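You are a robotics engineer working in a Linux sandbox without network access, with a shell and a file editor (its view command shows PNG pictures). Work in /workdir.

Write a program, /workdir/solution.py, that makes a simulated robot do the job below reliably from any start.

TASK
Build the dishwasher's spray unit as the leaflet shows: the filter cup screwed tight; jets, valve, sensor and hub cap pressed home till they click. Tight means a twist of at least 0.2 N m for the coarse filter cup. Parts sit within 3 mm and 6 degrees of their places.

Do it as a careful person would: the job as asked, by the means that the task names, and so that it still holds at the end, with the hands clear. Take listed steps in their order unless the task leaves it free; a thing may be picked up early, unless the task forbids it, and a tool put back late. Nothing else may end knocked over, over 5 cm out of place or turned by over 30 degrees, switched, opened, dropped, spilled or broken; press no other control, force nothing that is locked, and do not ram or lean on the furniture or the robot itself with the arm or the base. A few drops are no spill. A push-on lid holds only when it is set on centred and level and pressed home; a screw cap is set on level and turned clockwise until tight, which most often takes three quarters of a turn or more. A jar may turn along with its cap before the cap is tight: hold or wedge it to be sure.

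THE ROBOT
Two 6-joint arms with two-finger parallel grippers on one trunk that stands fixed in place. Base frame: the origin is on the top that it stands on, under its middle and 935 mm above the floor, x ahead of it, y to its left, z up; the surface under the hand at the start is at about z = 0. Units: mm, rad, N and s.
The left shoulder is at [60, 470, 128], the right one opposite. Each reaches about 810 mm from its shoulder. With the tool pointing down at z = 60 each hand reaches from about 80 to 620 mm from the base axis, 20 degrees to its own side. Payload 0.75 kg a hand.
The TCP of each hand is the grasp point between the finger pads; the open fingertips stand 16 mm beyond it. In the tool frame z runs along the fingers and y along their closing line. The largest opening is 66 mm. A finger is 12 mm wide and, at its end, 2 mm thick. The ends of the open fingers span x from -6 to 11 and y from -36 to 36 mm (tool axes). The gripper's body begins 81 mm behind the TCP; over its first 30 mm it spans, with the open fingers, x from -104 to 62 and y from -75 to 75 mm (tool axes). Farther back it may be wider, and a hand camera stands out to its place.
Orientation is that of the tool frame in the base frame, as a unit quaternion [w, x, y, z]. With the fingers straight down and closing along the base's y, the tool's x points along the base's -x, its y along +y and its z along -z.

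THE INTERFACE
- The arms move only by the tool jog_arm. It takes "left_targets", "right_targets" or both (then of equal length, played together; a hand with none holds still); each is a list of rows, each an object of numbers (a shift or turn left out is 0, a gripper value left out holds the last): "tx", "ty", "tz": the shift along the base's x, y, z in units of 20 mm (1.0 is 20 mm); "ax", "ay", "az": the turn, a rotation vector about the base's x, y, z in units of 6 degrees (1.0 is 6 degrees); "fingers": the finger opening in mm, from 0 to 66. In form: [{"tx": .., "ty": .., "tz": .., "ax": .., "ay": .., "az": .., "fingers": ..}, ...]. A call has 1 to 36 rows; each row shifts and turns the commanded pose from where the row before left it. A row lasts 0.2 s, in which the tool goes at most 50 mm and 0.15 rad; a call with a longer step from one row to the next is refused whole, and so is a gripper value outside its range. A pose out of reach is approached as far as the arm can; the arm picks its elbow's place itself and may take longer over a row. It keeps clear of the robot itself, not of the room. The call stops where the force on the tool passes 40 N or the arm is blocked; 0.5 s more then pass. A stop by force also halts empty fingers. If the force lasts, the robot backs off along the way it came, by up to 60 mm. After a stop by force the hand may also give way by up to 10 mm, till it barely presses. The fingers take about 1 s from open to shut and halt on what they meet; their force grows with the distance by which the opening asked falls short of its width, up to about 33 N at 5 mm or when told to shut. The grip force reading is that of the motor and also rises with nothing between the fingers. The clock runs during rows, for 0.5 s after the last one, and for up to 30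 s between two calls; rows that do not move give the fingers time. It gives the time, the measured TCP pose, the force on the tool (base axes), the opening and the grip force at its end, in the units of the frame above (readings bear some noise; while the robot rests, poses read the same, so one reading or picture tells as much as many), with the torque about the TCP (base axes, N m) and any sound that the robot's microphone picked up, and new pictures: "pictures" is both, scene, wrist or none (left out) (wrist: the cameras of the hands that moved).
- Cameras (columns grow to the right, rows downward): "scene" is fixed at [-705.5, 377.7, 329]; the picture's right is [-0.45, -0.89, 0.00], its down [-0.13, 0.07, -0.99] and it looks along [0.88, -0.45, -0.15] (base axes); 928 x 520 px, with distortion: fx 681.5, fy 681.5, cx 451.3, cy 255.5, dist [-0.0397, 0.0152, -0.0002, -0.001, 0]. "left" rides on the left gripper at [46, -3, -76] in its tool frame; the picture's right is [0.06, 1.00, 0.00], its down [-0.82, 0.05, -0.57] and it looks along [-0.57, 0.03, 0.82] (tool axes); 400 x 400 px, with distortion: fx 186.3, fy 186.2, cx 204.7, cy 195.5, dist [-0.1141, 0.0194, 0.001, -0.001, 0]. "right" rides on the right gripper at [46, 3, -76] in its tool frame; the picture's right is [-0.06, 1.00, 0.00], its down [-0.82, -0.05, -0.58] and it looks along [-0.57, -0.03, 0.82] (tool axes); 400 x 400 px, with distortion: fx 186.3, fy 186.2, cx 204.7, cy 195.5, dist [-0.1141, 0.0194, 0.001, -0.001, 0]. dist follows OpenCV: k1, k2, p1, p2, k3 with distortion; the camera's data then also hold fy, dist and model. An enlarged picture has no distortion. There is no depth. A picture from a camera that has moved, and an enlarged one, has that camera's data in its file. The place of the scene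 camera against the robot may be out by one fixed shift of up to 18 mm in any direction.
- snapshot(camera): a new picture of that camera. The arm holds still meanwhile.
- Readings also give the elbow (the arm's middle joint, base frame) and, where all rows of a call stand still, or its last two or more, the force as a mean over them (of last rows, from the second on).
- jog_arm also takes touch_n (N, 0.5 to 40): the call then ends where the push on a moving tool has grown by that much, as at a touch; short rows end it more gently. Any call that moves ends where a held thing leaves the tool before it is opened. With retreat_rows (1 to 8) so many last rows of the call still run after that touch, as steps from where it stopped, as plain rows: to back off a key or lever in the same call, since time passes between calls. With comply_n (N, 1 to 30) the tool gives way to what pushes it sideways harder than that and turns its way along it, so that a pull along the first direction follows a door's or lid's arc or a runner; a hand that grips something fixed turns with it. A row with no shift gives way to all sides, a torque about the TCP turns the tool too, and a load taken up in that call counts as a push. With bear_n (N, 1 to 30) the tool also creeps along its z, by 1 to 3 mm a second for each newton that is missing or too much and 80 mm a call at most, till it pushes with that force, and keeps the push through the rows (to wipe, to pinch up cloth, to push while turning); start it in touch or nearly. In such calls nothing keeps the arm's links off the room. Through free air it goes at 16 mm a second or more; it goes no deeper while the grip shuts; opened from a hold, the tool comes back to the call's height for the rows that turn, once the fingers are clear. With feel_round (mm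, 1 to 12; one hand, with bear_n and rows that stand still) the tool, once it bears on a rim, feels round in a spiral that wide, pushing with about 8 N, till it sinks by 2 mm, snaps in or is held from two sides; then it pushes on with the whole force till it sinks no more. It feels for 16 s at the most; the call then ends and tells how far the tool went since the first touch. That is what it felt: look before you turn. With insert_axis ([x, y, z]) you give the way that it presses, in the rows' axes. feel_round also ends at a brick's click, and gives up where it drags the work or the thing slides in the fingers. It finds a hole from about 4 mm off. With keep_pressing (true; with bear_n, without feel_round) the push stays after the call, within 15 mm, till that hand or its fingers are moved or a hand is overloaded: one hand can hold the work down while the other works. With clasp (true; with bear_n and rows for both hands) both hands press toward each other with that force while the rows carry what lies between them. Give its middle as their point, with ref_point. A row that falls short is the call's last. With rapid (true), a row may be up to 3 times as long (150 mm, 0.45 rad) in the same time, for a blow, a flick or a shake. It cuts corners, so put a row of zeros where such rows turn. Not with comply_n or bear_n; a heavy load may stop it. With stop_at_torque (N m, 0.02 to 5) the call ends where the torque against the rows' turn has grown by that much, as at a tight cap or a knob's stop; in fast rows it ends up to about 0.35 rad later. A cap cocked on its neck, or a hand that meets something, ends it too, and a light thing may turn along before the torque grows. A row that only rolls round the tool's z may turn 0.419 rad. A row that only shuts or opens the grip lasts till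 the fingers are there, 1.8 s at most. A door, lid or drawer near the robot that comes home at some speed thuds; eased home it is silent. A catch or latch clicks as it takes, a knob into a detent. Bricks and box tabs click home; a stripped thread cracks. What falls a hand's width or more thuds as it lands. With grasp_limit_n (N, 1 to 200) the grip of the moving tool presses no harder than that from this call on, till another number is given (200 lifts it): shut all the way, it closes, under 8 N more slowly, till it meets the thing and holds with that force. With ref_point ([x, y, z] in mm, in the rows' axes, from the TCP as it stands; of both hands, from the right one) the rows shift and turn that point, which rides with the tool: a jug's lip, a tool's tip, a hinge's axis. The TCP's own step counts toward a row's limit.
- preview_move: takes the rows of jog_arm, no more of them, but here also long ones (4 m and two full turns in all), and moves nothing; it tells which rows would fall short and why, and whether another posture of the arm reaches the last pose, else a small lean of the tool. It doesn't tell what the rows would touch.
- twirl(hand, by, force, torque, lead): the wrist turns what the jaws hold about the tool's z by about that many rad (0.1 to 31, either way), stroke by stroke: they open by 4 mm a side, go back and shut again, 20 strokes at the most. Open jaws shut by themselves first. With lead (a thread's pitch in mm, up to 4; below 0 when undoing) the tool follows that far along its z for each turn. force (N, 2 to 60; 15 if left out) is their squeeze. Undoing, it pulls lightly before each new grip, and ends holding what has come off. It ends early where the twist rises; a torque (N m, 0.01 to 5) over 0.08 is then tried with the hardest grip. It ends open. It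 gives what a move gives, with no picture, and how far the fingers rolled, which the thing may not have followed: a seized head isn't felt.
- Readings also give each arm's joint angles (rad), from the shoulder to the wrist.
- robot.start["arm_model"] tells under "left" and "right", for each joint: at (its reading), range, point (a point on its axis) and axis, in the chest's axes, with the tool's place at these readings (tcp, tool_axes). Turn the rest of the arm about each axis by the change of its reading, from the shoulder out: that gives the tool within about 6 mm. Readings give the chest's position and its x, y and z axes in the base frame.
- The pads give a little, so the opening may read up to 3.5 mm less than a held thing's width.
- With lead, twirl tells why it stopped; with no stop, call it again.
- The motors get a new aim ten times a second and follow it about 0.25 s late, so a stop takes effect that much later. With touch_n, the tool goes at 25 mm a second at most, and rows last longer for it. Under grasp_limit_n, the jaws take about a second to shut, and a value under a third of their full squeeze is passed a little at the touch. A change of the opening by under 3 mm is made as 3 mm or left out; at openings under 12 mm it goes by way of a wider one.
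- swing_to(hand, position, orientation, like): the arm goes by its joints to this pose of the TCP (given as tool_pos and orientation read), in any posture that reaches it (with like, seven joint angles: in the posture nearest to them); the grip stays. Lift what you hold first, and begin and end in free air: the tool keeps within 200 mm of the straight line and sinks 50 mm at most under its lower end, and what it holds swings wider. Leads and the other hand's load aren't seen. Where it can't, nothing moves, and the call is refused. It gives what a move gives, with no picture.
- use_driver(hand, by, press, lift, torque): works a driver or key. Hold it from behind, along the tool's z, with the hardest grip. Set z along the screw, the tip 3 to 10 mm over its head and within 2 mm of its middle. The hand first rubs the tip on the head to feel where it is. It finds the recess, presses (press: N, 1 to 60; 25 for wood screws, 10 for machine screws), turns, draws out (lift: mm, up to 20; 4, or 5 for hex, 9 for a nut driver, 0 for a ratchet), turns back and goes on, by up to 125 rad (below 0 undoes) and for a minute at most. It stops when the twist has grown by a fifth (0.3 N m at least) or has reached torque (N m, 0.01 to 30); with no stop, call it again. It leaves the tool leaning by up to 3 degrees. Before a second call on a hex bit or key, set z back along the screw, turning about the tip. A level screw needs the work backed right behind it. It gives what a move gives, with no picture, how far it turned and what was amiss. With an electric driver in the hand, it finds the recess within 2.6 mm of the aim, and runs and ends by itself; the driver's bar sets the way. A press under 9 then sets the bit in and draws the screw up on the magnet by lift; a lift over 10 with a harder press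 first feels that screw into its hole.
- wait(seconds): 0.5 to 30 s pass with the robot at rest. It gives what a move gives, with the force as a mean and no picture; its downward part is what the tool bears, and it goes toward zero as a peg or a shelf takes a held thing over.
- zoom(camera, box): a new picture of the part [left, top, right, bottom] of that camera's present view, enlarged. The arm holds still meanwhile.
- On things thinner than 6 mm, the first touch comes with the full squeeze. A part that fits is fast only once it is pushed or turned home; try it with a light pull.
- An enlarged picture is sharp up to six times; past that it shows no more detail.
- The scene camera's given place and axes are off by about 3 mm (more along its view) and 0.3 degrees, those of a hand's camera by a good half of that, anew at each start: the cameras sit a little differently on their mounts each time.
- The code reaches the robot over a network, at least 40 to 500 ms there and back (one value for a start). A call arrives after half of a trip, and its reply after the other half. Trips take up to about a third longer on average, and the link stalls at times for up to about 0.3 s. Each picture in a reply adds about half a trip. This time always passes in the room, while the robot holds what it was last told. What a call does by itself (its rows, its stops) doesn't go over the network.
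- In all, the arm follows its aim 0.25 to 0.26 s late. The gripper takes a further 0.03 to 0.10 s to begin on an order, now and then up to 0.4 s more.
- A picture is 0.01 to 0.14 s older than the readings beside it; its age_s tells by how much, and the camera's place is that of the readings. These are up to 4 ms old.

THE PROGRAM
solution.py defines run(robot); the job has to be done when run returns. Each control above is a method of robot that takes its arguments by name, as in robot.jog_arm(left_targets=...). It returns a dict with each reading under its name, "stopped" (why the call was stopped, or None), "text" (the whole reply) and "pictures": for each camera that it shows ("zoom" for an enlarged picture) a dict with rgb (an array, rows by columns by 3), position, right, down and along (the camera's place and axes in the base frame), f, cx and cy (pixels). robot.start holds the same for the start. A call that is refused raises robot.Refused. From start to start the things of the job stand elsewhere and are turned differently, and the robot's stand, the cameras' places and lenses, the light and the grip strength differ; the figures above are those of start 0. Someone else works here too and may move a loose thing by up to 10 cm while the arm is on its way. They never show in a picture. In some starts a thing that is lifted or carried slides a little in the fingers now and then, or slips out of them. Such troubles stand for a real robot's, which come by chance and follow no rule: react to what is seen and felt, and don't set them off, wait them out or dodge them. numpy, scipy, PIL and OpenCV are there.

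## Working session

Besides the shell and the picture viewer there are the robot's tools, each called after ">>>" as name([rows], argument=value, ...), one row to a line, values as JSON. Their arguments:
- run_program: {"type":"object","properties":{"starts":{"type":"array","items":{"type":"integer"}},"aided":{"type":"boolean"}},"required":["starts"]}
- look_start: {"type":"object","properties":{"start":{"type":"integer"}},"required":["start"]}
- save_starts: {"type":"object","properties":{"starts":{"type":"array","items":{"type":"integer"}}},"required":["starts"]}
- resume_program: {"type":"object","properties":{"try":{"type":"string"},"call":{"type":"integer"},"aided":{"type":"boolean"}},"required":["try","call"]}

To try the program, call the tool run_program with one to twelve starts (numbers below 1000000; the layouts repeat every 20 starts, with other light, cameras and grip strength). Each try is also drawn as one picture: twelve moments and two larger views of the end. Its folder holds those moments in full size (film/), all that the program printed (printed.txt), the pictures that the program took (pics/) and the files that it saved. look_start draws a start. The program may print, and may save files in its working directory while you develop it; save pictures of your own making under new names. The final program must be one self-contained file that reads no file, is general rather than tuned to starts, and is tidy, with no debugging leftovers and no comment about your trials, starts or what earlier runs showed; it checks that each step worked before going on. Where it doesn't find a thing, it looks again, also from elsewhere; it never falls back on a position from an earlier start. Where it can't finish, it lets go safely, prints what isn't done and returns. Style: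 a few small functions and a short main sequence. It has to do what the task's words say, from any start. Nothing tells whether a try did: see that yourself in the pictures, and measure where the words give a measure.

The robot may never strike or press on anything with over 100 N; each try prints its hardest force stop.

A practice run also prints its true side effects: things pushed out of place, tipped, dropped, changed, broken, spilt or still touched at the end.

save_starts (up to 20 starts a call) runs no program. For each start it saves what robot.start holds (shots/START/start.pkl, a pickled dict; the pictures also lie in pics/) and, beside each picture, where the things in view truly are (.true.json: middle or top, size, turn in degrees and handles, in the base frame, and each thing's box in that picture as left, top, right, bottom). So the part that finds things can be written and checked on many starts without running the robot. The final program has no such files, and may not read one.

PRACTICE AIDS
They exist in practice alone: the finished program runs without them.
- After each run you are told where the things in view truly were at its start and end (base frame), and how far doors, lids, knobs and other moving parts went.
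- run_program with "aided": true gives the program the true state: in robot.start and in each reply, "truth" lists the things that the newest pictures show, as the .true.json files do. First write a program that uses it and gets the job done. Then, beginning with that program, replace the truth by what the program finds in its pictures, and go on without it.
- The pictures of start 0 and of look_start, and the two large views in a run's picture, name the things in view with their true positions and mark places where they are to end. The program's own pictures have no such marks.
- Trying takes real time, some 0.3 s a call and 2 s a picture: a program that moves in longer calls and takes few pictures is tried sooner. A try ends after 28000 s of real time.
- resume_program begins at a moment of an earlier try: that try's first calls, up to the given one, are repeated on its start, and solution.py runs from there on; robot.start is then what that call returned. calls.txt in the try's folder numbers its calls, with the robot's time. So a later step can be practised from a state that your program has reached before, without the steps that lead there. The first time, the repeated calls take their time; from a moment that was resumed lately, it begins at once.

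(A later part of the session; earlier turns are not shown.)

```bash
cd /workdir && ls && tail -40 solution.py && cat tools/stress3.py && wc -l src/*
```

```text
__pycache__
build.sh
final.sh
lg
old
pics
rg
runs
shots
smoke
solution.py
src
start0
tmp
tools
trb
    return 'cpu %.0f' % _time.process_time()
def restore(b, path):
    s, l, c, hs, rd = _pickle.load(open(path, 'rb')); b.sump, b.loose, b.clutter = _unpack(s), [_unpack(t) for t in l], c.astype(float); b.readings.update(rd); b.site = np.array(globals().get('SITE', b.sump.at), float)
    for h, x in zip(b.hands, hs): h.errors, h.lead, h.aim, h.aim_is_known, h.command = (*x, chain(h.side, x[2])[0])[:5]
_init = Bench.__init__
def _init2(self, robot):
    path = globals().get('RESUME')
    if path: path = min(path.split(), key=lambda p: abs(_pickle.load(open(p, 'rb'))[4]['clock'] - robot.start['clock']))
    if path: robot.start = _pickle.load(open(_os.path.dirname(path) + '/start.pkl', 'rb')); _Dev.n = _Dev.n0 = int(path[-8:-4]); _Dev.calls += [('', {}, {})] * _Dev.n
    _init(self, robot)
    if path: restore(self, path)
    if globals().get('FORGET') and not next_seats(self)[0].shape.disc: self.loose = [p for p in self.loose if p.shape is not next_seats(self)[0].shape]; self.setbacks = 1
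    for t in self.things * bool(path):
        if t.hinge is None: t.hinge = min(self.hands, key=lambda h: norm(h.tool[:3, 3] - t.at)).tool[:3, 1]
Bench.__init__ = _init2
_advance = advance
def advance(b):
    _Dev.steps = getattr(_Dev, 'steps', 0) + 1
    return _Dev.steps > globals().get('STEPS', 999) or _advance(b)
_run = run
def run(robot):
    t = _time.time()
    try: _run(_Spy(robot))
    except Exception:
        log('CRASH', _tb.format_exc())
    finally:
        log('END real %.0f cpu %.0f' % (_time.time() - t, _time.process_time())); _pickle.dump(_Dev.calls, open('calls.pkl', 'wb'))
_call = Hand.call
def _call2(self, control, **kw):
    if not hasattr(_Dev, 'rng'): _Dev.rng = np.random.default_rng(int(abs(self.robot.start['left_tool_pos'][0]) * 10) + int(abs(self.robot.start['right_tool_pos'][1]) * 1000) + int(self.robot.start['pictures']['left']['rgb'].sum()))
    rows = kw.get(self.name + '_targets'); stack = [f.name for f in _tb.extract_stack()]
    if self.held and rows and len(rows) > 7 and 'free_hands' not in stack and not self.bench.setbacks and _Dev.rng.random() < (.022 if self.held.shape.disc else .05):
        k = int(_Dev.rng.integers(2, len(rows) - 2)); rows[k]['fingers'] = min(self.opening + 12, 66.0)
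        log('DROP', self.held.shape.name, k, len(rows), [s for s in stack if s in ('travel', 'lower', 'pick', 'set_down', 'enters')]); _call(self, control, **{self.name + '_targets': rows[:k + 3]})
        log('DROPPED at', self.held.middle); self.forget_aim(); raise Trouble('forced drop of ' + self.held.shape.name)
    return _call(self, control, **kw)
Hand.call = _call2
def print(*a):
    import builtins
    if a[0] != 'Setback:': builtins.print(*(str(x)[:30] for x in a))
_call = Hand.call
def _call2(self, control, **kw):
    if not hasattr(_Dev, 'rng'): _Dev.rng = np.random.default_rng(int(abs(self.robot.start['left_tool_pos'][0]) * 10) + int(abs(self.robot.start['right_tool_pos'][1]) * 1000) + int(self.robot.start['pictures']['left']['rgb'].sum()))
    rows = kw.get(self.name + '_targets'); stack = [f.name for f in _tb.extract_stack()]
    if self.held and rows and len(rows) > 7 and 'free_hands' not in stack and not self.bench.setbacks and _Dev.rng.random() < (.022 if self.held.shape.disc else .05):
        k = int(_Dev.rng.integers(2, len(rows) - 2)); rows[k]['fingers'] = min(self.opening + 12, 66.0)
        log('DROP', self.held.shape.name, k, len(rows), [s for s in stack if s in ('travel', 'lower', 'pick', 'set_down', 'enters')]); _call(self, control, **{self.name + '_targets': rows[:k + 3]})
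        log('DROPPED at', self.held.middle); self.forget_aim(); raise Trouble('forced drop of ' + self.held.shape.name)
    return _call(self, control, **kw)
Hand.call = _call2
def print(*a):
    import builtins
    if a[0] != 'Setback:': builtins.print(*(str(x)[:30] for x in a))
  127 src/a_geom.py
  202 src/b_shape.py
  141 src/c_vision.py
  215 src/d_hand.py
  178 src/e_room.py
  154 src/f_find.py
  190 src/g_survey.py
  149 src/h_plan.py
  405 src/i_work.py
  102 src/j_main.py
   88 src/z_dev.py
 1951 total
```

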